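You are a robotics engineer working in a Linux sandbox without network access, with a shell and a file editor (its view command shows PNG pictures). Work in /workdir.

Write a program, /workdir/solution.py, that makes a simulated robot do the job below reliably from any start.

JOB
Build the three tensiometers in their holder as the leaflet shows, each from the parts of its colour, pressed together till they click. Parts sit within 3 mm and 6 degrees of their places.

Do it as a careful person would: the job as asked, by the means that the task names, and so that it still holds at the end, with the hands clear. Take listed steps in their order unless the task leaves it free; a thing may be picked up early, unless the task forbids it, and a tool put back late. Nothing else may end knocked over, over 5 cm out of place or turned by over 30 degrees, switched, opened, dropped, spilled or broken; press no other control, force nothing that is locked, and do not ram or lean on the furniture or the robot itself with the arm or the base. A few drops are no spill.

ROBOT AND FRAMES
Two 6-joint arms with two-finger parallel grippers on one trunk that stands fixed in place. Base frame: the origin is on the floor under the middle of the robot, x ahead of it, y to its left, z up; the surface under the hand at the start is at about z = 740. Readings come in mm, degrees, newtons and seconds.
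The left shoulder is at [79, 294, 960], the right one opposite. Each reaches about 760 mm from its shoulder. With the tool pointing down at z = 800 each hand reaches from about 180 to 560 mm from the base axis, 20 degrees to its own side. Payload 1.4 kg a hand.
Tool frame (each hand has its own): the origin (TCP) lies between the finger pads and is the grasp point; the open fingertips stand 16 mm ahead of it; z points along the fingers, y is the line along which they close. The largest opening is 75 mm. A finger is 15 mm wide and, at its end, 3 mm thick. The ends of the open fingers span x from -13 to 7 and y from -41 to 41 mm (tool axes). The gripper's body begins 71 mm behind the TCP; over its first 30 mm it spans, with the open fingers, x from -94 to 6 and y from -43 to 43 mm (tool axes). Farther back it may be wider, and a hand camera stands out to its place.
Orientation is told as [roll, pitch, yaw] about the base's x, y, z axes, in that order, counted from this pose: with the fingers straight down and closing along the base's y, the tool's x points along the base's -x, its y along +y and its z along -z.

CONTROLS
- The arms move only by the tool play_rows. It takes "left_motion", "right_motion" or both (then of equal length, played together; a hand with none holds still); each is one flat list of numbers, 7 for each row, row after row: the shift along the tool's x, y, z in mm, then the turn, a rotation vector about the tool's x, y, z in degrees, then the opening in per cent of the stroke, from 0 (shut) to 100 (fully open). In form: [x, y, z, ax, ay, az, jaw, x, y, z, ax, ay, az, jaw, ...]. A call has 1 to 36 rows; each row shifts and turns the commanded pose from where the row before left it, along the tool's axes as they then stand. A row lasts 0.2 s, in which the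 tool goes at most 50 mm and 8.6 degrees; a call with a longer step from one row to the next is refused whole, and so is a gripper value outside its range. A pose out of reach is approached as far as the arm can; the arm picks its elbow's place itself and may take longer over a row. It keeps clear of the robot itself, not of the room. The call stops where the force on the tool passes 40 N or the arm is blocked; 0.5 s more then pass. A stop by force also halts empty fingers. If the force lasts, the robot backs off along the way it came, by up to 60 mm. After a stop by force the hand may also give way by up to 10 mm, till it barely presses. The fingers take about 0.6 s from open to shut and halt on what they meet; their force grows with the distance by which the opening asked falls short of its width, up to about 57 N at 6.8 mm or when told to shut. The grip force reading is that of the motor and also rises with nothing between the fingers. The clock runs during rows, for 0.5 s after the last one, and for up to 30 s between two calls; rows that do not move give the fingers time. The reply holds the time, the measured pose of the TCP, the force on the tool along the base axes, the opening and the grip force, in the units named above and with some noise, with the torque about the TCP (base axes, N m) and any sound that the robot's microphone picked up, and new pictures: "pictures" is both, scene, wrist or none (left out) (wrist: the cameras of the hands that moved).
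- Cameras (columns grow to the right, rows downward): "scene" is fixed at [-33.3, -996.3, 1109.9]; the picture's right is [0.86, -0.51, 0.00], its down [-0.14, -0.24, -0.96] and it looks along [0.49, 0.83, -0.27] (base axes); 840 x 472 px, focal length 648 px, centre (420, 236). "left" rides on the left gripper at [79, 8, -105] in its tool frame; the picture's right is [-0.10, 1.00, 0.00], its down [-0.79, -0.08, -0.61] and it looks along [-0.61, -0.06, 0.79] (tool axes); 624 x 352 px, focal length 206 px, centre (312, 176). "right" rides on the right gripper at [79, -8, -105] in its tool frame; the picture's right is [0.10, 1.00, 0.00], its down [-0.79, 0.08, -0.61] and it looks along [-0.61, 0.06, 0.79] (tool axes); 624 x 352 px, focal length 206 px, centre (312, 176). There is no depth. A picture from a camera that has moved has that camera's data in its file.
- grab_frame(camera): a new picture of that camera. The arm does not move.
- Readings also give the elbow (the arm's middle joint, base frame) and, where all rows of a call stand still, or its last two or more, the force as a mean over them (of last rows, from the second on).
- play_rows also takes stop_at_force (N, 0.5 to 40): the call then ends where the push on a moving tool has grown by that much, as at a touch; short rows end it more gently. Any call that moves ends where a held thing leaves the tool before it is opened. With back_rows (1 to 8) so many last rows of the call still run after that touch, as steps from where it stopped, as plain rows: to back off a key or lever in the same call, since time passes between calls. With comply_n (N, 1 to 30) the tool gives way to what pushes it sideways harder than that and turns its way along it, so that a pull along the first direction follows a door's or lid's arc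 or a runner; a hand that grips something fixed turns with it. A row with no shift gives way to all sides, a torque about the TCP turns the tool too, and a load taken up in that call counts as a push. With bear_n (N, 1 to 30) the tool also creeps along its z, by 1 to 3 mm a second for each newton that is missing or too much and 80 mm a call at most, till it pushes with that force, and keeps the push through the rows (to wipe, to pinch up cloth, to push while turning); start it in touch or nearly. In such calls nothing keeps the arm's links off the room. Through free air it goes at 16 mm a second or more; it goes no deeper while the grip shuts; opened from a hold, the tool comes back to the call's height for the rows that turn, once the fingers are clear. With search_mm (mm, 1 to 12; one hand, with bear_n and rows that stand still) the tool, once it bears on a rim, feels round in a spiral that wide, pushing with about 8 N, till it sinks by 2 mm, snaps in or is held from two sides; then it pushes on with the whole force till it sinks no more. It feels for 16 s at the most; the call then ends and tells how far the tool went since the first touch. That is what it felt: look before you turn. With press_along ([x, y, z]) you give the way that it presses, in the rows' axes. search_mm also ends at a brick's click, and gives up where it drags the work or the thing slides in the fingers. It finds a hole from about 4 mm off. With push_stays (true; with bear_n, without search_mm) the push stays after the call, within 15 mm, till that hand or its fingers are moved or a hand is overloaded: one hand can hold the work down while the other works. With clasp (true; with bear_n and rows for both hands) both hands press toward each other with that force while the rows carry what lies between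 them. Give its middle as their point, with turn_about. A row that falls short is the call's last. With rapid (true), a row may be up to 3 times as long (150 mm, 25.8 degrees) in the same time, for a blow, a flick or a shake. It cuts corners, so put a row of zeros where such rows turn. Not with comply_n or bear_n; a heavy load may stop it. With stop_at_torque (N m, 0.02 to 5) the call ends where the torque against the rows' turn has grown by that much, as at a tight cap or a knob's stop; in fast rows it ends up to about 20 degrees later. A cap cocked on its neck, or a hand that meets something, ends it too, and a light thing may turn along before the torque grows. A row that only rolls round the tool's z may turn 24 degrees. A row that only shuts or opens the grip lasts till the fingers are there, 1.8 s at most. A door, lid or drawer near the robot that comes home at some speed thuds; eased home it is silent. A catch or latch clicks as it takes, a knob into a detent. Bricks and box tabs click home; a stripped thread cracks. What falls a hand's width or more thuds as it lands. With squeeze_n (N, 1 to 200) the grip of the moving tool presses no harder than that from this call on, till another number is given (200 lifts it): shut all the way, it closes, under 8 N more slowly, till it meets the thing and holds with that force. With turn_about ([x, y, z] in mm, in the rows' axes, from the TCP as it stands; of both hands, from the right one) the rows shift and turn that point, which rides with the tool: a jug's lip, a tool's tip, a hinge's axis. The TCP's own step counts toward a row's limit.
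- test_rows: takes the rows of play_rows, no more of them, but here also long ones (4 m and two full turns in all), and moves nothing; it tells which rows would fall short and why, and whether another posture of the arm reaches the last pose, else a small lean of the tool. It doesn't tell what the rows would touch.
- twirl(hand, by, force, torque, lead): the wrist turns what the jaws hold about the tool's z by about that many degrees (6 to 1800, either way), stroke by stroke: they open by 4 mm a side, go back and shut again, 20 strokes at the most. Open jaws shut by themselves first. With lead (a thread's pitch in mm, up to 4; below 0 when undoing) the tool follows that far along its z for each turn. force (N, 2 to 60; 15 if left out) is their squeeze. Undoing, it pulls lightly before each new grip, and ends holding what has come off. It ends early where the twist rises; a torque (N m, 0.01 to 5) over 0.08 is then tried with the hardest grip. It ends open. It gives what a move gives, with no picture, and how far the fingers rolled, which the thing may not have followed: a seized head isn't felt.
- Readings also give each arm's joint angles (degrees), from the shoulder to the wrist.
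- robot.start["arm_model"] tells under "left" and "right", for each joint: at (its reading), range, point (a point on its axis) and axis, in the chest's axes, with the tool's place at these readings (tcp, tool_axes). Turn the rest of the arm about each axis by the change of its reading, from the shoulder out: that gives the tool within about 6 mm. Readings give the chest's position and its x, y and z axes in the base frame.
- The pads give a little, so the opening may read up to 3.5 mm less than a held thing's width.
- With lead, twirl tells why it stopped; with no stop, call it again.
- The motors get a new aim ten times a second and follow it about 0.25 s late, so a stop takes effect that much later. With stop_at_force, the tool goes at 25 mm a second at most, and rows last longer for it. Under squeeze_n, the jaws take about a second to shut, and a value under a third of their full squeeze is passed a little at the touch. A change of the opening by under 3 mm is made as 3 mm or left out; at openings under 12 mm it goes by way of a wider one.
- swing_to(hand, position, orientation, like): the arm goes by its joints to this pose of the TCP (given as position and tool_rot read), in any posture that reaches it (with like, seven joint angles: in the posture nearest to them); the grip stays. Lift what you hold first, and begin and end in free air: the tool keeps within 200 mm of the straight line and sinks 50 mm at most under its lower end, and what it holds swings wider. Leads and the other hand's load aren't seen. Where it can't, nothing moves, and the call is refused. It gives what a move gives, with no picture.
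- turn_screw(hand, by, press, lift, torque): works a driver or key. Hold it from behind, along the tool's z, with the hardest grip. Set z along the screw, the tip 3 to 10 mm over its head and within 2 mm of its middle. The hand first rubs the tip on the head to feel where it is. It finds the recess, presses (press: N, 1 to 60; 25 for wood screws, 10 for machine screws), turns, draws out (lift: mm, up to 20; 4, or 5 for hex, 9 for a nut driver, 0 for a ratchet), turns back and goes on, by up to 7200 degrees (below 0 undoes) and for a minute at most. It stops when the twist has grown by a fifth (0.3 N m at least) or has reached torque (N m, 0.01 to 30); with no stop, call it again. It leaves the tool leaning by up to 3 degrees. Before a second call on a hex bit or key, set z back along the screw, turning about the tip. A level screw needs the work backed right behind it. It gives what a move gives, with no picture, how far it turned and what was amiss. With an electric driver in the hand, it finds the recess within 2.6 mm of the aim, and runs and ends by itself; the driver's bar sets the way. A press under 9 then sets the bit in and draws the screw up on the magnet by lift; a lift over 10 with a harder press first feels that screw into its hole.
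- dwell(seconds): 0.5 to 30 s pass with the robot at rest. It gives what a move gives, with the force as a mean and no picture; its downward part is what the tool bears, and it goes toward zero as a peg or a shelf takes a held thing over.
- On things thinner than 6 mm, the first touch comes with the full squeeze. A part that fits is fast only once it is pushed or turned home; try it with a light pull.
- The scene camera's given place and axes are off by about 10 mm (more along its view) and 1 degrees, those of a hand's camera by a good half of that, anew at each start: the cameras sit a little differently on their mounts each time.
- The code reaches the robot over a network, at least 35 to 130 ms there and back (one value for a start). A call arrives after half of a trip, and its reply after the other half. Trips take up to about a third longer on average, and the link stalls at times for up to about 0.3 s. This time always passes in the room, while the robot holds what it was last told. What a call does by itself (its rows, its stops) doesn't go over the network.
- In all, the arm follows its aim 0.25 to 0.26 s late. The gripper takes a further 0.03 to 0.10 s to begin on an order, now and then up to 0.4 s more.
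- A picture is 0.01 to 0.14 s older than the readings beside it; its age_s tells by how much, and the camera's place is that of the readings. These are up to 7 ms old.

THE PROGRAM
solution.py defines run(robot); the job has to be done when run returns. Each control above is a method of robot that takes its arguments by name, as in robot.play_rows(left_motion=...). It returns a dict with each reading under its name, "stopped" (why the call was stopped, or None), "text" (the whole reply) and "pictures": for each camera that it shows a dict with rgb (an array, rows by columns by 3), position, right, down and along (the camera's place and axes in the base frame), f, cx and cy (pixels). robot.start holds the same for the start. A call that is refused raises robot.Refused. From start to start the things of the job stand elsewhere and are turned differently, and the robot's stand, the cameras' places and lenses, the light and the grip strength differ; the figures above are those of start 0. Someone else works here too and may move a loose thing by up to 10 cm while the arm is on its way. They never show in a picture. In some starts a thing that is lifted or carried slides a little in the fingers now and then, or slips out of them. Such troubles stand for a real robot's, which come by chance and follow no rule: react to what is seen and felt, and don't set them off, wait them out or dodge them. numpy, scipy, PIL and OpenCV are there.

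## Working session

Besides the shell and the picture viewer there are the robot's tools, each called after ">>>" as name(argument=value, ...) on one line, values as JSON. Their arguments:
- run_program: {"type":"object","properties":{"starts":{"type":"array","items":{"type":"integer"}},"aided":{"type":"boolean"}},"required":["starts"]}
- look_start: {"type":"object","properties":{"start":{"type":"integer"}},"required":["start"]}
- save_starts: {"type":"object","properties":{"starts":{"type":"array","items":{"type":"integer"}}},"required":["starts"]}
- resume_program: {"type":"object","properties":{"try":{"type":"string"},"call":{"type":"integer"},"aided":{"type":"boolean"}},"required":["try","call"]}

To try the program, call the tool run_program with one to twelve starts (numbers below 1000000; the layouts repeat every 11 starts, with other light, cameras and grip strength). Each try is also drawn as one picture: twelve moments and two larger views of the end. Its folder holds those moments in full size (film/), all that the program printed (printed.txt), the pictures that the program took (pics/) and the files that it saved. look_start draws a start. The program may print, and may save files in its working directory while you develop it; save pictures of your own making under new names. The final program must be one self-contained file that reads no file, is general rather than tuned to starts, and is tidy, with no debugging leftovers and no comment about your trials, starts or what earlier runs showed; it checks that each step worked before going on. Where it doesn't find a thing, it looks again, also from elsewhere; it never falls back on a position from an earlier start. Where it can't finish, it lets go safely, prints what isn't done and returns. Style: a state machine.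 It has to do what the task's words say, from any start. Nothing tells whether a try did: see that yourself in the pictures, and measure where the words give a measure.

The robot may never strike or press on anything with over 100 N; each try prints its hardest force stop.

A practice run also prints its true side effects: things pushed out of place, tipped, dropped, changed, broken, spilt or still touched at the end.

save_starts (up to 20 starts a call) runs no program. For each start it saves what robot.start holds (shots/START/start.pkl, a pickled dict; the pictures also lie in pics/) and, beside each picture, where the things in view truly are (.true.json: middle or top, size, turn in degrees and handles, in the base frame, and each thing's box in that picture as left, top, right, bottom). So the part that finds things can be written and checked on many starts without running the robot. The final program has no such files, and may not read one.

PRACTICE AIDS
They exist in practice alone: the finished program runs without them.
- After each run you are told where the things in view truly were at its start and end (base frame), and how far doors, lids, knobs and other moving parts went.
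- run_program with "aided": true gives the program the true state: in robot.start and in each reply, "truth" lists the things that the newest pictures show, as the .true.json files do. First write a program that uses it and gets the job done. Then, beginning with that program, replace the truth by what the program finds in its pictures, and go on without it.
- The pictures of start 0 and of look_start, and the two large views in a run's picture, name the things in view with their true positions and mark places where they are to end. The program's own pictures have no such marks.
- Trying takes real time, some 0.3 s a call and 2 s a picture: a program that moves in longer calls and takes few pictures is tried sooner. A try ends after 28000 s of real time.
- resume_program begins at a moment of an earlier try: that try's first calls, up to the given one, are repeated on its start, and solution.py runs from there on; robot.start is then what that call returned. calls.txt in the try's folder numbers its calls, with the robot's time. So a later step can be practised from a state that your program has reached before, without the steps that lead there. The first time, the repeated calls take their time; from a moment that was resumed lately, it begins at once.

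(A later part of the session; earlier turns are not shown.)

>>> run_program(starts=[116,117,118,119,120,121,122,123,124,125,126])

```text
start 116: the program ran to its end; ended at 1334 s after 715 calls; force stops 0; side effects: none; picture: runs/055_start116/film.png
truly, at the start (base frame, mm): ceramic cup middle [393.0, 241.0, 778.0], turned 160.0 degrees; drip collar middle [436.0, -363.0, 746.0], turned 142.0 degrees; ceramic cup middle [429.0, -120.0, 752.0], turned 109.0 degrees; drip collar middle [374.0, 51.0, 746.0], turned -5.0 degrees; ceramic cup middle [361.0, 161.0, 778.0], turned -146.0 degrees; drip collar middle [361.0, -143.0, 746.0], turned 152.0 degrees; shaft middle [422.0, -72.0, 751.0], turned -47.0 degrees; sight tube middle [450.0, -559.0, 765.0], turned 2.0 degrees; vacuum gauge middle [470.0, -265.0, 757.0], turned 134.0 degrees; shaft middle [623.0, 62.0, 807.0], turned -106.0 degrees; sight tube middle [493.0, -707.0, 753.0], turned 34.0 degrees; vacuum gauge middle [654.0, -329.0, 757.0], turned 130.0 degrees; shaft middle [646.0, 141.0, 827.0], turned -106.0 degrees; sight tube middle [423.0, -499.0, 759.0], turned -169.0 degrees; vacuum gauge middle [649.0, -184.0, 757.0], turned -114.0 degrees; cup rack middle [580.0, 74.0, 757.0], turned -106.0 degrees
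truly, at the end (base frame, mm): ceramic cup middle [565.0, -114.0, 790.0], turned 132.0 degrees; drip collar middle [565.0, -304.0, 842.0], turned 157.0 degrees; ceramic cup middle [564.0, -210.0, 790.0], turned -72.0 degrees; drip collar middle [564.0, -211.0, 842.0], turned -48.0 degrees; ceramic cup middle [565.0, -304.0, 790.0], turned 144.0 degrees; drip collar middle [565.0, -115.0, 842.0], turned 143.0 degrees; shaft middle [565.0, -114.0, 853.0], turned 147.0 degrees; sight tube middle [565.0, -114.0, 906.0], turned -149.0 degrees; vacuum gauge middle [565.0, -114.0, 942.0], turned 143.0 degrees; shaft middle [564.0, -210.0, 873.0], turned -138.0 degrees; sight tube middle [564.0, -210.0, 946.0], turned 102.0 degrees; vacuum gauge middle [564.0, -210.0, 982.0], turned 139.0 degrees; shaft middle [565.0, -304.0, 893.0], turned -126.0 degrees; sight tube middle [565.0, -304.0, 986.0], turned 170.0 degrees; vacuum gauge middle [565.0, -304.0, 1022.0], turned -95.0 degrees; peg board middle [503.0, -535.0, 750.0], turned -90.0 degrees
setback: stopped in row 6 (right hand): the held thing left the tool; the commanded pose is now the measured one

start 117: the program ran to its end; ended at 3112 s after 1182 calls; force stops 0; side effects: none; picture: runs/055_start117/film.png
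truly, at the start (base frame, mm): ceramic cup middle [480.0, 313.0, 790.0], turned 64.0 degrees; drip collar middle [330.0, -48.0, 746.0], turned 106.0 degrees; ceramic cup middle [287.0, 114.0, 778.0], turned -51.0 degrees; drip collar middle [425.0, -58.0, 746.0], turned 167.0 degrees; ceramic cup middle [493.0, 457.0, 752.0], turned 174.0 degrees; drip collar middle [591.0, 17.0, 746.0], turned -68.0 degrees; shaft middle [598.0, 91.0, 751.0], turned -95.0 degrees; sight tube middle [564.0, -247.0, 753.0], turned -107.0 degrees; vacuum gauge middle [311.0, -423.0, 757.0], turned -126.0 degrees; shaft middle [519.0, 276.0, 807.0], turned -101.0 degrees; sight tube middle [351.0, -117.0, 753.0], turned 117.0 degrees; vacuum gauge middle [450.0, -239.0, 760.0], turned 176.0 degrees; shaft middle [534.0, 357.0, 827.0], turned -101.0 degrees; sight tube middle [516.0, -385.0, 765.0], turned -52.0 degrees; vacuum gauge middle [339.0, -321.0, 757.0], turned -95.0 degrees; peg board middle [460.0, -375.0, 750.0], turned -90.0 degrees
truly, at the end (base frame, mm): ceramic cup middle [515.0, 35.0, 790.0], turned 33.0 degrees; drip collar middle [515.0, -60.0, 842.0], turned 95.0 degrees; ceramic cup middle [515.0, -60.0, 790.0], turned -81.0 degrees; drip collar middle [515.0, -155.0, 842.0], turned 168.0 degrees; ceramic cup middle [515.0, -155.0, 790.0], turned 48.0 degrees; drip collar middle [514.0, 35.0, 842.0], turned -88.0 degrees; shaft middle [515.0, 35.0, 853.0], turned 85.0 degrees; sight tube middle [515.0, 35.0, 906.0], turned -140.0 degrees; vacuum gauge middle [515.0, 35.0, 942.0], turned -26.0 degrees; shaft middle [515.0, -60.0, 873.0], turned -141.0 degrees; sight tube middle [515.0, -60.0, 946.0], turned -17.0 degrees; vacuum gauge middle [515.0, -60.0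, 982.0], turned 139.0 degrees; shaft middle [515.0, -155.0, 893.0], turned -149.0 degrees; sight tube middle [923.0, -667.0, 753.0], turned -40.0 degrees; vacuum gauge middle [339.0, -321.0, 757.0], turned -95.0 degrees; cup rack middle [475.0, 285.0, 757.0], turned -101.0 degrees
setback: stopped in row 6 (right hand): the held thing left the tool; the commanded pose is now the measured one
not done: the blue tensiometer's tube
not done: the blue tensiometer's gauge

start 118: the program ran to its end; ended at 1101 s after 591 calls; force stops 0; side effects: none; picture: runs/055_start118/film.png
truly, at the start (base frame, mm): ceramic cup middle [386.0, 68.0, 778.0], turned 76.0 degrees; drip collar middle [342.0, 133.0, 746.0], turned 35.0 degrees; ceramic cup middle [588.0, 37.0, 778.0], turned 5.0 degrees; drip collar middle [598.0, -57.0, 746.0], turned 48.0 degrees; ceramic cup middle [462.0, 333.0, 778.0], turned 172.0 degrees; drip collar middle [640.0, -379.0, 746.0], turned 79.0 degrees; shaft middle [525.0, 389.0, 751.0], turned 34.0 degrees; sight tube middle [263.0, -445.0, 753.0], turned -165.0 degrees; vacuum gauge middle [592.0, -295.0, 757.0], turned -84.0 degrees; shaft middle [633.0, 278.0, 807.0], turned -62.0 degrees; sight tube middle [339.0, -506.0, 753.0], turned 168.0 degrees; vacuum gauge middle [450.0, -418.0, 769.0], turned -168.0 degrees; shaft middle [595.0, 350.0, 827.0], turned -62.0 degrees; sight tube middle [343.0, -556.0, 753.0], turned -96.0 degrees; vacuum gauge middle [394.0, -106.0, 757.0], turned -87.0 degrees; peg board middle [460.0, -425.0, 750.0], turned -90.0 degrees
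truly, at the end (base frame, mm): ceramic cup middle [514.0, -15.0, 790.0], turned 55.0 degrees; drip collar middle [514.0, -15.0, 842.0], turned 6.0 degrees; ceramic cup middle [515.0, -109.0, 790.0], turned -3.0 degrees; drip collar middle [514.0, -205.0, 842.0], turned 55.0 degrees; ceramic cup middle [515.0, -205.0, 790.0], turned 102.0 degrees; drip collar middle [515.0, -109.0, 842.0], turned 106.0 degrees; shaft middle [514.0, -15.0, 853.0], turned -180.0 degrees; sight tube middle [514.0, -15.0, 906.0], turned -53.0 degrees; vacuum gauge middle [514.0, -15.0, 942.0], turned -53.0 degrees; shaft middle [515.0, -109.0, 873.0], turned -99.0 degrees; sight tube middle [515.0, -109.0, 946.0], turned -36.0 degrees; vacuum gauge middle [515.0, -109.0, 982.0], turned -157.0 degrees; shaft middle [515.0, -205.0, 893.0], turned -123.0 degrees; sight tube middle [515.0, -205.0, 986.0], turned -170.0 degrees; vacuum gauge middle [515.0, -205.0, 1022.0], turned -107.0 degrees; peg board middle [460.0, -425.0, 750.0], turned -90.0 degrees
setback: stopped in row 6 (right hand): the held thing left the tool; the commanded pose is now the measured one

start 119: the program ran to its end; ended at 1017 s after 551 calls; force stops 0; side effects: none; picture: runs/055_start119/film.png
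truly, at the start (base frame, mm): ceramic cup middle [580.0, 71.0, 778.0], turned -75.0 degrees; drip collar middle [302.0, -256.0, 746.0], turned -1.0 degrees; ceramic cup middle [278.0, 44.0, 778.0], turned 129.0 degrees; drip collar middle [293.0, -353.0, 746.0], turned -115.0 degrees; ceramic cup middle [570.0, 212.0, 778.0], turned -163.0 degrees; drip collar middle [315.0, -40.0, 746.0], turned -49.0 degrees; shaft middle [282.0, -173.0, 751.0], turned 122.0 degrees; sight tube middle [427.0, -239.0, 753.0], turned -2.0 degrees; vacuum gauge middle [348.0, -562.0, 757.0], turned 103.0 degrees; shaft middle [453.0, 143.0, 807.0], turned -106.0 degrees; sight tube middle [381.0, -211.0, 753.0], turned -110.0 degrees; vacuum gauge middle [519.0, -629.0, 757.0], turned -170.0 degrees; shaft middle [476.0, 222.0, 827.0], turned -106.0 degrees; sight tube middle [340.0, -424.0, 753.0], turned -28.0 degrees; vacuum gauge middle [433.0, -308.0, 757.0], turned 65.0 degrees; cup rack middle [410.0, 155.0, 757.0], turned -106.0 degrees
truly, at the end (base frame, mm): ceramic cup middle [515.0, -65.0, 790.0], turned -103.0 degrees; drip collar middle [515.0, -160.0, 842.0], turned -27.0 degrees; ceramic cup middle [515.0, -160.0, 790.0], turned 89.0 degrees; drip collar middle [515.0, -255.0, 842.0], turned -55.0 degrees; ceramic cup middle [516.0, -255.0, 790.0], turned 146.0 degrees; drip collar middle [515.0, -66.0, 842.0], turned -66.0 degrees; shaft middle [515.0, -65.0, 853.0], turned 150.0 degrees; sight tube middle [515.0, -65.0, 906.0], turned 171.0 degrees; vacuum gauge middle [515.0, -65.0, 942.0], turned 173.0 degrees; shaft middle [515.0, -160.0, 873.0], turned -137.0 degrees; sight tube middle [515.0, -160.0, 946.0], turned -159.0 degrees; vacuum gauge middle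 [515.0, -160.0, 982.0], turned -110.0 degrees; shaft middle [515.0, -255.0, 893.0], turned -157.0 degrees; sight tube middle [515.0, -255.0, 986.0], turned 74.0 degrees; vacuum gauge middle [515.0, -256.0, 1022.0], turned 34.0 degrees; cup rack middle [410.0, 155.0, 757.0], turned -106.0 degrees

start 120: the program ran to its end; ended at 1296 s after 703 calls; force stops 0; side effects: none; picture: runs/055_start120/film.png
truly, at the start (base frame, mm): ceramic cup middle [671.0, 76.0, 778.0], turned 80.0 degrees; drip collar middle [410.0, -185.0, 746.0], turned -134.0 degrees; ceramic cup middle [549.0, -218.0, 752.0], turned 6.0 degrees; drip collar middle [531.0, -160.0, 746.0], turned -90.0 degrees; ceramic cup middle [555.0, 318.0, 778.0], turned 45.0 degrees; drip collar middle [459.0, 12.0, 746.0], turned 11.0 degrees; shaft middle [418.0, 338.0, 751.0], turned -178.0 degrees; sight tube middle [683.0, -485.0, 753.0], turned 145.0 degrees; vacuum gauge middle [389.0, -215.0, 757.0], turned 160.0 degrees; shaft middle [525.0, 195.0, 807.0], turned -102.0 degrees; sight tube middle [680.0, -357.0, 753.0], turned 90.0 degrees; vacuum gauge middle [457.0, -487.0, 757.0], turned 64.0 degrees; shaft middle [542.0, 275.0, 827.0], turned -102.0 degrees; sight tube middle [465.0, -259.0, 753.0], turned 134.0 degrees; vacuum gauge middle [411.0, -366.0, 757.0], turned -4.0 degrees; cup rack middle [481.0, 204.0, 757.0], turned -102.0 degrees
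truly, at the end (base frame, mm): ceramic cup middle [615.0, -15.0, 790.0], turned 71.0 degrees; drip collar middle [615.0, -205.0, 842.0], turned -175.0 degrees; ceramic cup middle [615.0, -110.0, 790.0], turned 116.0 degrees; drip collar middle [615.0, -110.0, 842.0], turned -112.0 degrees; ceramic cup middle [615.0, -205.0, 790.0], turned 35.0 degrees; drip collar middle [615.0, -15.0, 842.0], turned 2.0 degrees; shaft middle [615.0, -15.0, 853.0], turned 152.0 degrees; sight tube middle [615.0, -15.0, 906.0], turned 152.0 degrees; vacuum gauge middle [615.0, -15.0, 942.0], turned -117.0 degrees; shaft middle [615.0, -110.0, 873.0], turned -131.0 degrees; sight tube middle [615.0, -110.0, 946.0], turned -104.0 degrees; vacuum gauge middle [615.0, -110.0, 982.0], turned 84.0 degrees; shaft middle [615.0, -205.0, 893.0], turned -155.0 degrees; sight tube middle [615.0, -205.0, 986.0], turned -179.0 degrees; vacuum gauge middle [615.0, -205.0, 1022.0], turned 17.0 degrees; cup rack middle [481.0, 204.0, 757.0], turned -102.0 degrees

start 121: the program ran to its end; ended at 1056 s after 551 calls; force stops 0; side effects: none; picture: runs/055_start121/film.png
truly, at the start (base frame, mm): ceramic cup middle [363.0, 219.0, 778.0], turned -122.0 degrees; drip collar middle [601.0, 85.0, 746.0], turned -53.0 degrees; ceramic cup middle [307.0, -184.0, 778.0], turned 151.0 degrees; drip collar middle [587.0, -34.0, 746.0], turned 60.0 degrees; ceramic cup middle [432.0, 0.0, 778.0], turned -153.0 degrees; drip collar middle [599.0, -125.0, 746.0], turned -23.0 degrees; shaft middle [395.0, 75.0, 751.0], turned 113.0 degrees; sight tube middle [509.0, -597.0, 753.0], turned -67.0 degrees; vacuum gauge middle [613.0, -453.0, 769.0], turned 40.0 degrees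; shaft middle [505.0, 205.0, 807.0], turned -90.0 degrees; sight tube middle [423.0, -154.0, 753.0], turned 43.0 degrees; vacuum gauge middle [341.0, -510.0, 757.0], turned 70.0 degrees; shaft middle [505.0, 287.0, 827.0], turned -90.0 degrees; sight tube middle [334.0, -304.0, 753.0], turned -86.0 degrees; vacuum gauge middle [413.0, -230.0, 757.0], turned -9.0 degrees; cup rack middle [460.0, 205.0, 757.0], turned -90.0 degrees
truly, at the end (base frame, mm): ceramic cup middle [515.0, -15.0, 790.0], turned -153.0 degrees; drip collar middle [514.0, -110.0, 842.0], turned -84.0 degrees; ceramic cup middle [514.0, -110.0, 790.0], turned -177.0 degrees; drip collar middle [514.0, -15.0, 842.0], turned 102.0 degrees; ceramic cup middle [514.0, -205.0, 790.0], turned 178.0 degrees; drip collar middle [514.0, -205.0, 842.0], turned -23.0 degrees; shaft middle [515.0, -15.0, 853.0], turned -138.0 degrees; sight tube middle [516.0, -15.0, 906.0], turned 147.0 degrees; vacuum gauge middle [516.0, -15.0, 942.0], turned 69.0 degrees; shaft middle [515.0, -110.0, 873.0], turned -118.0 degrees; sight tube middle [515.0, -110.0, 946.0], turned -169.0 degrees; vacuum gauge middle [515.0, -110.0, 982.0], turned 130.0 degrees; shaft middle [514.0, -205.0, 893.0], turned -138.0 degrees; sight tube middle [514.0, -205.0, 986.0], turned 170.0 degrees; vacuum gauge middle [514.0, -205.0, 1022.0], turned -10.0 degrees; cup rack middle [460.0, 205.0, 757.0], turned -90.0 degrees

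start 122: the program ran to its end; ended at 1051 s after 561 calls; force stops 0; side effects: none; picture: runs/055_start122/film.png
truly, at the start (base frame, mm): ceramic cup middle [487.0, 44.0, 778.0], turned 62.0 degrees; drip collar middle [301.0, 23.0, 746.0], turned 11.0 degrees; ceramic cup middle [550.0, 353.0, 778.0], turned -140.0 degrees; drip collar middle [578.0, -290.0, 746.0], turned -93.0 degrees; ceramic cup middle [335.0, 32.0, 778.0], turned 125.0 degrees; drip collar middle [393.0, -143.0, 746.0], turned -31.0 degrees; shaft middle [444.0, -136.0, 751.0], turned -173.0 degrees; sight tube middle [575.0, -485.0, 753.0], turned 102.0 degrees; vacuum gauge middle [357.0, -571.0, 757.0], turned -76.0 degrees; shaft middle [535.0, 193.0, 807.0], turned -97.0 degrees; sight tube middle [410.0, -246.0, 753.0], turned 31.0 degrees; vacuum gauge middle [569.0, -197.0, 757.0], turned 155.0 degrees; shaft middle [545.0, 274.0, 827.0], turned -97.0 degrees; sight tube middle [358.0, -364.0, 753.0], turned -112.0 degrees; vacuum gauge middle [283.0, -340.0, 757.0], turned -113.0 degrees; peg board middle [460.0, -425.0, 750.0], turned -90.0 degrees
truly, at the end (base frame, mm): ceramic cup middle [515.0, -15.0, 790.0], turned 74.0 degrees; drip collar middle [514.0, -204.0, 842.0], turned -30.0 degrees; ceramic cup middle [514.0, -110.0, 790.0], turned 170.0 degrees; drip collar middle [514.0, -111.0, 842.0], turned -73.0 degrees; ceramic cup middle [515.0, -205.0, 790.0], turned 85.0 degrees; drip collar middle [515.0, -15.0, 842.0], turned -11.0 degrees; shaft middle [515.0, -15.0, 853.0], turned -98.0 degrees; sight tube middle [515.0, -15.0, 906.0], turned -150.0 degrees; vacuum gauge middle [515.0, -15.0, 942.0], turned -5.0 degrees; shaft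 middle [514.0, -110.0, 873.0], turned -127.0 degrees; sight tube middle [514.0, -110.0, 946.0], turned -164.0 degrees; vacuum gauge middle [514.0, -110.0, 982.0], turned 175.0 degrees; shaft middle [515.0, -205.0, 893.0], turned -142.0 degrees; sight tube middle [515.0, -205.0, 986.0], turned -176.0 degrees; vacuum gauge middle [515.0, -205.0, 1022.0], turned -154.0 degrees; peg board middle [460.0, -425.0, 750.0], turned -90.0 degrees

start 123: the program ran to its end; ended at 1199 s after 645 calls; force stops 0; side effects: none; picture: runs/055_start123/film.png
truly, at the start (base frame, mm): ceramic cup middle [345.0, -113.0, 752.0], turned -173.0 degrees; drip collar middle [362.0, -171.0, 746.0], turned -73.0 degrees; ceramic cup middle [375.0, -308.0, 752.0], turned -50.0 degrees; drip collar middle [371.0, 48.0, 746.0], turned 51.0 degrees; ceramic cup middle [375.0, -71.0, 778.0], turned 78.0 degrees; drip collar middle [390.0, -398.0, 746.0], turned 135.0 degrees; shaft middle [490.0, -197.0, 751.0], turned -131.0 degrees; sight tube middle [683.0, -318.0, 753.0], turned 175.0 degrees; vacuum gauge middle [440.0, -284.0, 757.0], turned -142.0 degrees; shaft middle [591.0, 81.0, 807.0], turned -115.0 degrees; sight tube middle [636.0, -245.0, 753.0], turned 30.0 degrees; vacuum gauge middle [496.0, -586.0, 769.0], turned -31.0 degrees; shaft middle [625.0, 156.0, 827.0], turned -115.0 degrees; sight tube middle [427.0, -401.0, 753.0], turned -172.0 degrees; vacuum gauge middle [512.0, -362.0, 760.0], turned -33.0 degrees; cup rack middle [550.0, 100.0, 757.0], turned -115.0 degrees
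truly, at the end (base frame, mm): ceramic cup middle [565.0, -115.0, 790.0], turned 32.0 degrees; drip collar middle [564.0, -115.0, 842.0], turned -73.0 degrees; ceramic cup middle [564.0, -210.0, 790.0], turned 95.0 degrees; drip collar middle [565.0, -210.0, 842.0], turned 12.0 degrees; ceramic cup middle [565.0, -305.0, 790.0], turned 37.0 degrees; drip collar middle [565.0, -305.0, 842.0], turned 145.0 degrees; shaft middle [565.0, -115.0, 853.0], turned 151.0 degrees; sight tube middle [565.0, -115.0, 906.0], turned 112.0 degrees; vacuum gauge middle [565.0, -115.0, 942.0], turned 131.0 degrees; shaft middle [564.0, -210.0, 873.0], turned -134.0 degrees; sight tube middle [564.0, -210.0, 946.0], turned -137.0 degrees; vacuum gauge middle [564.0, -210.0, 982.0], turned 21.0 degrees; shaft middle [565.0, -305.0, 893.0], turned -164.0 degrees; sight tube middle [566.0, -305.0, 986.0], turned -177.0 degrees; vacuum gauge middle [566.0, -305.0, 1022.0], turned 103.0 degrees; peg board middle [518.0, -566.0, 750.0], turned -96.0 degrees
setback: stopped in row 6 (right hand): the held thing left the tool; the commanded pose is now the measured one

start 124: the program ran to its end; ended at 1041 s after 575 calls; force stops 0; side effects: none; picture: runs/055_start124/film.png
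truly, at the start (base frame, mm): ceramic cup middle [345.0, 353.0, 778.0], turned 119.0 degrees; drip collar middle [324.0, 111.0, 746.0], turned -93.0 degrees; ceramic cup middle [484.0, 236.0, 790.0], turned 36.0 degrees; drip collar middle [364.0, -73.0, 746.0], turned -48.0 degrees; ceramic cup middle [473.0, -153.0, 790.0], turned -166.0 degrees; drip collar middle [410.0, -275.0, 746.0], turned 68.0 degrees; shaft middle [423.0, -23.0, 751.0], turned 155.0 degrees; sight tube middle [313.0, -366.0, 753.0], turned -142.0 degrees; vacuum gauge middle [352.0, -170.0, 757.0], turned 142.0 degrees; shaft middle [536.0, 251.0, 807.0], turned -87.0 degrees; sight tube middle [302.0, -443.0, 753.0], turned -150.0 degrees; vacuum gauge middle [572.0, -344.0, 757.0], turned -161.0 degrees; shaft middle [531.0, 333.0, 827.0], turned -87.0 degrees; sight tube middle [593.0, -193.0, 753.0], turned 101.0 degrees; vacuum gauge middle [437.0, -406.0, 769.0], turned 143.0 degrees; peg board middle [482.0, -445.0, 750.0], turned -86.0 degrees
truly, at the end (base frame, mm): ceramic cup middle [515.0, -15.0, 790.0], turned 80.0 degrees; drip collar middle [516.0, -15.0, 842.0], turned -123.0 degrees; ceramic cup middle [515.0, -110.0, 790.0], turned 7.0 degrees; drip collar middle [514.0, -110.0, 842.0], turned -68.0 degrees; ceramic cup middle [515.0, -205.0, 790.0], turned -175.0 degrees; drip collar middle [515.0, -205.0, 842.0], turned 110.0 degrees; shaft middle [515.0, -15.0, 853.0], turned 148.0 degrees; sight tube middle [515.0, -15.0, 906.0], turned -150.0 degrees; vacuum gauge middle [515.0, -15.0, 942.0], turned 152.0 degrees; shaft middle [515.0, -110.0, 873.0], turned -125.0 degrees; sight tube middle [515.0, -110.0, 946.0], turned -160.0 degrees; vacuum gauge middle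 [515.0, -110.0, 982.0], turned -141.0 degrees; shaft middle [515.0, -205.0, 893.0], turned -136.0 degrees; sight tube middle [515.0, -205.0, 986.0], turned 123.0 degrees; vacuum gauge middle [515.0, -205.0, 1022.0], turned 174.0 degrees; cup rack middle [491.0, 248.0, 757.0], turned -87.0 degrees
setback: stopped in row 5 (left hand): the held thing left the tool; the commanded pose is now the measured one

start 125: the program ran to its end; ended at 1143 s after 616 calls; force stops 0; side effects: none; picture: runs/055_start125/film.png
truly, at the start (base frame, mm): ceramic cup middle [308.0, 229.0, 778.0], turned 3.0 degrees; drip collar middle [403.0, -103.0, 746.0], turned -21.0 degrees; ceramic cup middle [498.0, 54.0, 790.0], turned 87.0 degrees; drip collar middle [614.0, -102.0, 746.0], turned 172.0 degrees; ceramic cup middle [467.0, 349.0, 778.0], turned -99.0 degrees; drip collar middle [416.0, -37.0, 746.0], turned -7.0 degrees; shaft middle [367.0, 151.0, 751.0], turned 153.0 degrees; sight tube middle [564.0, -308.0, 753.0], turned 13.0 degrees; vacuum gauge middle [284.0, -221.0, 757.0], turned 45.0 degrees; shaft middle [499.0, 170.0, 807.0], turned -82.0 degrees; sight tube middle [563.0, -473.0, 753.0], turned -60.0 degrees; vacuum gauge middle [373.0, -430.0, 769.0], turned -179.0 degrees; shaft middle [487.0, 251.0, 827.0], turned -82.0 degrees; sight tube middle [491.0, -459.0, 753.0], turned 85.0 degrees; vacuum gauge middle [365.0, -260.0, 757.0], turned 6.0 degrees; peg board middle [390.0, -450.0, 750.0], turned -107.0 degrees
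truly, at the end (base frame, mm): ceramic cup middle [515.0, -15.0, 790.0], turned -27.0 degrees; drip collar middle [515.0, -14.0, 842.0], turned -21.0 degrees; ceramic cup middle [515.0, -110.0, 790.0], turned 68.0 degrees; drip collar middle [515.0, -205.0, 842.0], turned 175.0 degrees; ceramic cup middle [515.0, -205.0, 790.0], turned -161.0 degrees; drip collar middle [515.0, -110.0, 842.0], turned -21.0 degrees; shaft middle [515.0, -15.0, 853.0], turned -158.0 degrees; sight tube middle [515.0, -15.0, 906.0], turned 163.0 degrees; vacuum gauge middle [515.0, -15.0, 942.0], turned 86.0 degrees; shaft middle [515.0, -110.0, 873.0], turned -100.0 degrees; sight tube middle [515.0, -110.0, 946.0], turned 24.0 degrees; vacuum gauge middle [515.0, -110.0, 982.0], turned -138.0 degrees; shaft middle [515.0, -205.0, 893.0], turned -123.0 degrees; sight tube middle [515.0, -205.0, 986.0], turned 155.0 degrees; vacuum gauge middle [515.0, -205.0, 1022.0], turned 16.0 degrees; peg board middle [390.0, -450.0, 750.0], turned -107.0 degrees

start 126: the program ran to its end; ended at 980 s after 506 calls; force stops 0; side effects: none; picture: runs/055_start126/film.png
truly, at the start (base frame, mm): ceramic cup middle [565.0, 130.0, 778.0], turned -130.0 degrees; drip collar middle [312.0, -115.0, 746.0], turned 20.0 degrees; ceramic cup middle [473.0, 79.0, 778.0], turned 175.0 degrees; drip collar middle [389.0, -56.0, 746.0], turned -132.0 degrees; ceramic cup middle [351.0, 306.0, 778.0], turned -35.0 degrees; drip collar middle [407.0, 47.0, 746.0], turned 109.0 degrees; shaft middle [460.0, 372.0, 751.0], turned 48.0 degrees; sight tube middle [356.0, -563.0, 753.0], turned 46.0 degrees; vacuum gauge middle [343.0, -494.0, 757.0], turned 100.0 degrees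; shaft middle [505.0, 205.0, 807.0], turned -90.0 degrees; sight tube middle [357.0, -79.0, 753.0], turned 4.0 degrees; vacuum gauge middle [413.0, -401.0, 769.0], turned 53.0 degrees; shaft middle [505.0, 287.0, 827.0], turned -90.0 degrees; sight tube middle [340.0, -325.0, 753.0], turned -152.0 degrees; vacuum gauge middle [573.0, -332.0, 757.0], turned -133.0 degrees; peg board middle [458.0, -402.0, 750.0], turned -91.0 degrees
truly, at the end (base frame, mm): ceramic cup middle [514.0, -15.0, 790.0], turned -148.0 degrees; drip collar middle [514.0, -111.0, 842.0], turned 15.0 degrees; ceramic cup middle [514.0, -110.0, 790.0], turned 168.0 degrees; drip collar middle [515.0, -205.0, 842.0], turned -143.0 degrees; ceramic cup middle [514.0, -205.0, 790.0], turned -128.0 degrees; drip collar middle [515.0, -15.0, 842.0], turned 49.0 degrees; shaft middle [514.0, -15.0, 853.0], turned 161.0 degrees; sight tube middle [514.0, -15.0, 906.0], turned -140.0 degrees; vacuum gauge middle [514.0, -15.0, 942.0], turned 169.0 degrees; shaft middle [514.0, -110.0, 873.0], turned -119.0 degrees; sight tube middle [514.0, -110.0, 946.0], turned 6.0 degrees; vacuum gauge middle [514.0, -110.0, 982.0], turned 93.0 degrees; shaft middle [514.0, -205.0, 893.0], turned -133.0 degrees; sight tube middle [514.0, -205.0, 986.0], turned 100.0 degrees; vacuum gauge middle [514.0, -205.0, 1022.0], turned -113.0 degrees; cup rack middle [460.0, 205.0, 757.0], turned -90.0 degrees
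```

```bash
cd /workdir; cmp solution.py /tmp/final_055.py && echo same; wc -l solution.py; ls runs | tail -12; ls runs/055_start117 runs/055_start117/film; wc -l runs/055_start117/printed.txt runs/055_start117/calls.txt; cat runs/055_start117/printed.txt | tail -40
```

```text
same
2486 solution.py
054_start115
055_start116
055_start117
055_start118
055_start119
055_start120
055_start121
055_start122
055_start123
055_start124
055_start125
055_start126
runs/055_start117:
calls.txt
film
film.png
pics
printed.txt
solution.py

runs/055_start117/film:
00_0s.png
01_53s.png
02_164s.png
03_258s.png
04_496s.png
05_763s.png
06_1050s.png
07_1295s.png
08_1773s.png
09_2189s.png
10_2841s.png
11_3112s.png
    3 runs/055_start117/printed.txt
 1182 runs/055_start117/calls.txt
 1185 total
setback: stopped in row 6 (right hand): the held thing left the tool; the commanded pose is now the measured one
not done: the blue tensiometer's tube
not done: the blue tensiometer's gauge
```

View /workdir/runs/055_start117/film.png

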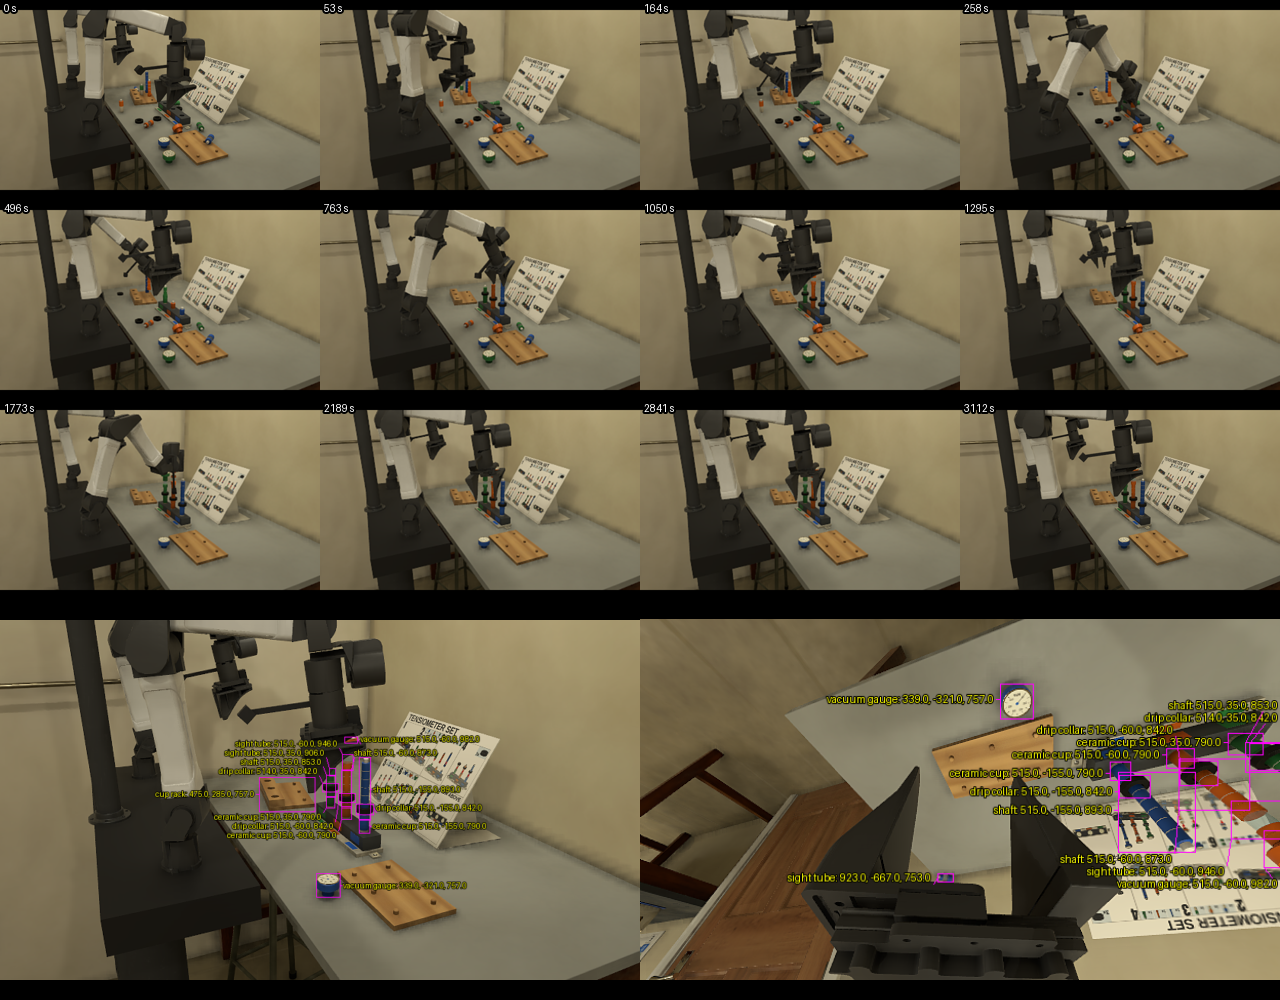

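```bash
cd /workdir; grep -n -i "left the tool\|thud\|stopped" runs/055_start117/calls.txt | cut -c1-260 | head -30; head -5 runs/055_start117/calls.txt | cut -c1-300; ls runs/055_start117/pics | wc -l; ls runs/055_start117/pics | head; wc -l src/*
```

```text
1 1.8 s play_rows
2 3.1 s play_rows
3 4.1 s play_rows
4 7.9 s play_rows
5 8.8 s play_rows
840
000_left.json
000_left.png
000_right.json
000_right.png
000_scene.json
000_scene.png
003_left.json
003_left.png
006_left.json
006_left.png
      0 src/__pycache__
    241 src/a_geometry.py
    343 src/b_bodies.py
    387 src/c_vision.py
    193 src/d_arm.py
    226 src/e_finding.py
    230 src/f_world.py
    373 src/g_plan.py
    507 src/h_job.py
   2500 totalwc: src/__pycache__: Is a directory
```

```bash
cd /workdir; awk '$2>760 && $2<1080' runs/055_start117/calls.txt | awk '{printf "%s:%s:%s ", $1,$2,$4}' ; echo; ls runs/055_start117/pics | grep png | awk -F_ '$1>330 && $1<520' | tr '\n' ' '
```

```text
381:761.1:play_rows 382:763.0:play_rows 383:764.0:play_rows 384:772.4:play_rows 385:773.4:play_rows 386:775.0:play_rows 387:775.9:play_rows 388:776.9:play_rows 389:778.6:play_rows 390:779.6:play_rows 391:780.7:play_rows 392:782.5:play_rows 393:783.5:play_rows 394:791.8:play_rows 395:794.8:play_rows 396:795.7:play_rows 397:797.1:play_rows 398:798.1:play_rows 399:799.1:play_rows 400:800.0:play_rows 401:801.2:play_rows 402:802.2:play_rows 403:803.3:play_rows 404:804.3:play_rows 405:805.2:play_rows 406:806.2:play_rows 407:807.1:play_rows 408:808.1:play_rows 409:809.2:play_rows 410:810.8:play_rows 411:811.8:play_rows 412:817.7:play_rows 413:818.7:play_rows 414:819.8:play_rows 415:821.8:play_rows 416:822.7:play_rows 417:830.6:play_rows 418:838.0:play_rows 419:839.0:play_rows 420:840.4:play_rows 421:841.4:play_rows 422:843.1:play_rows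 423:844.1:play_rows 424:845.0:play_rows 425:846.2:play_rows 426:847.9:play_rows 427:848.9:play_rows 428:857.0:play_rows 429:859.0:play_rows 430:860.0:play_rows 431:861.4:play_rows 432:862.4:play_rows 433:863.3:play_rows 434:864.5:play_rows 435:865.5:play_rows 436:866.6:play_rows 437:867.6:play_rows 438:868.6:play_rows 439:869.5:play_rows 440:870.5:play_rows 441:871.5:play_rows 442:872.4:play_rows 443:873.4:play_rows 444:874.3:play_rows 445:876.5:play_rows 446:877.4:play_rows 447:883.4:play_rows 448:884.5:play_rows 449:886.0:play_rows 450:888.0:play_rows 451:888.9:play_rows 452:896.4:play_rows 453:899.5:play_rows 454:900.5:play_rows 455:904.9:play_rows 456:905.9:play_rows 457:912.4:play_rows 458:913.4:play_rows 459:914.9:play_rows 460:915.9:play_rows 461:917.6:play_rows 462:918.6:play_rows 463:919.6:play_rows 464:920.5:play_rows 465:921.7:play_rows 466:924.1:play_rows 467:925.5:play_rows 468:927.2:play_rows 469:929.0:play_rows 470:930.0:play_rows 471:934.0:play_rows 472:935.0:play_rows 473:938.7:play_rows 474:939.6:play_rows 475:941.8:play_rows 476:942.7:play_rows 477:946.5:play_rows 478:947.5:play_rows 479:951.3:play_rows 480:952.2:play_rows 481:959.7:play_rows 482:960.6:play_rows 483:967.4:play_rows 484:968.4:play_rows 485:975.4:play_rows 486:976.3:play_rows 487:982.3:play_rows 488:983.2:play_rows 489:989.9:play_rows 490:990.8:play_rows 491:996.9:play_rows 492:997.9:play_rows 493:1002.4:play_rows 494:1003.3:play_rows 495:1008.3:play_rows 496:1009.3:play_rows 497:1014.8:play_rows 498:1015.8:play_rows 499:1021.7:play_rows 500:1022.7:play_rows 501:1029.0:play_rows 502:1030.6:play_rows 503:1031.6:play_rows 504:1035.8:play_rows 505:1036.8:play_rows 506:1043.8:play_rows 507:1044.7:play_rows 508:1050.0:play_rows 509:1050.9:play_rows 510:1056.0:play_rows 511:1057.0:play_rows 512:1064.4:play_rows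 513:1065.3:play_rows 514:1070.0:play_rows 515:1071.0:play_rows 516:1075.4:play_rows 517:1076.4:play_rows 
346_left.png 350_left.png 353_left.png 359_left.png 361_left.png 364_left.png 373_left.png 376_right.png 378_right.png 380_right.png 383_right.png 391_right.png 393_right.png 397_right.png 405_right.png 408_right.png 410_right.png 415_right.png 417_right.png 421_right.png 431_right.png 433_right.png 436_right.png 441_right.png 444_right.png 448_right.png 465_right.png 468_left.png 470_left.png 477_left.png 480_left.png 483_left.png 501_left.png 505_right.png 507_right.png 509_right.png 511_right.png 
```

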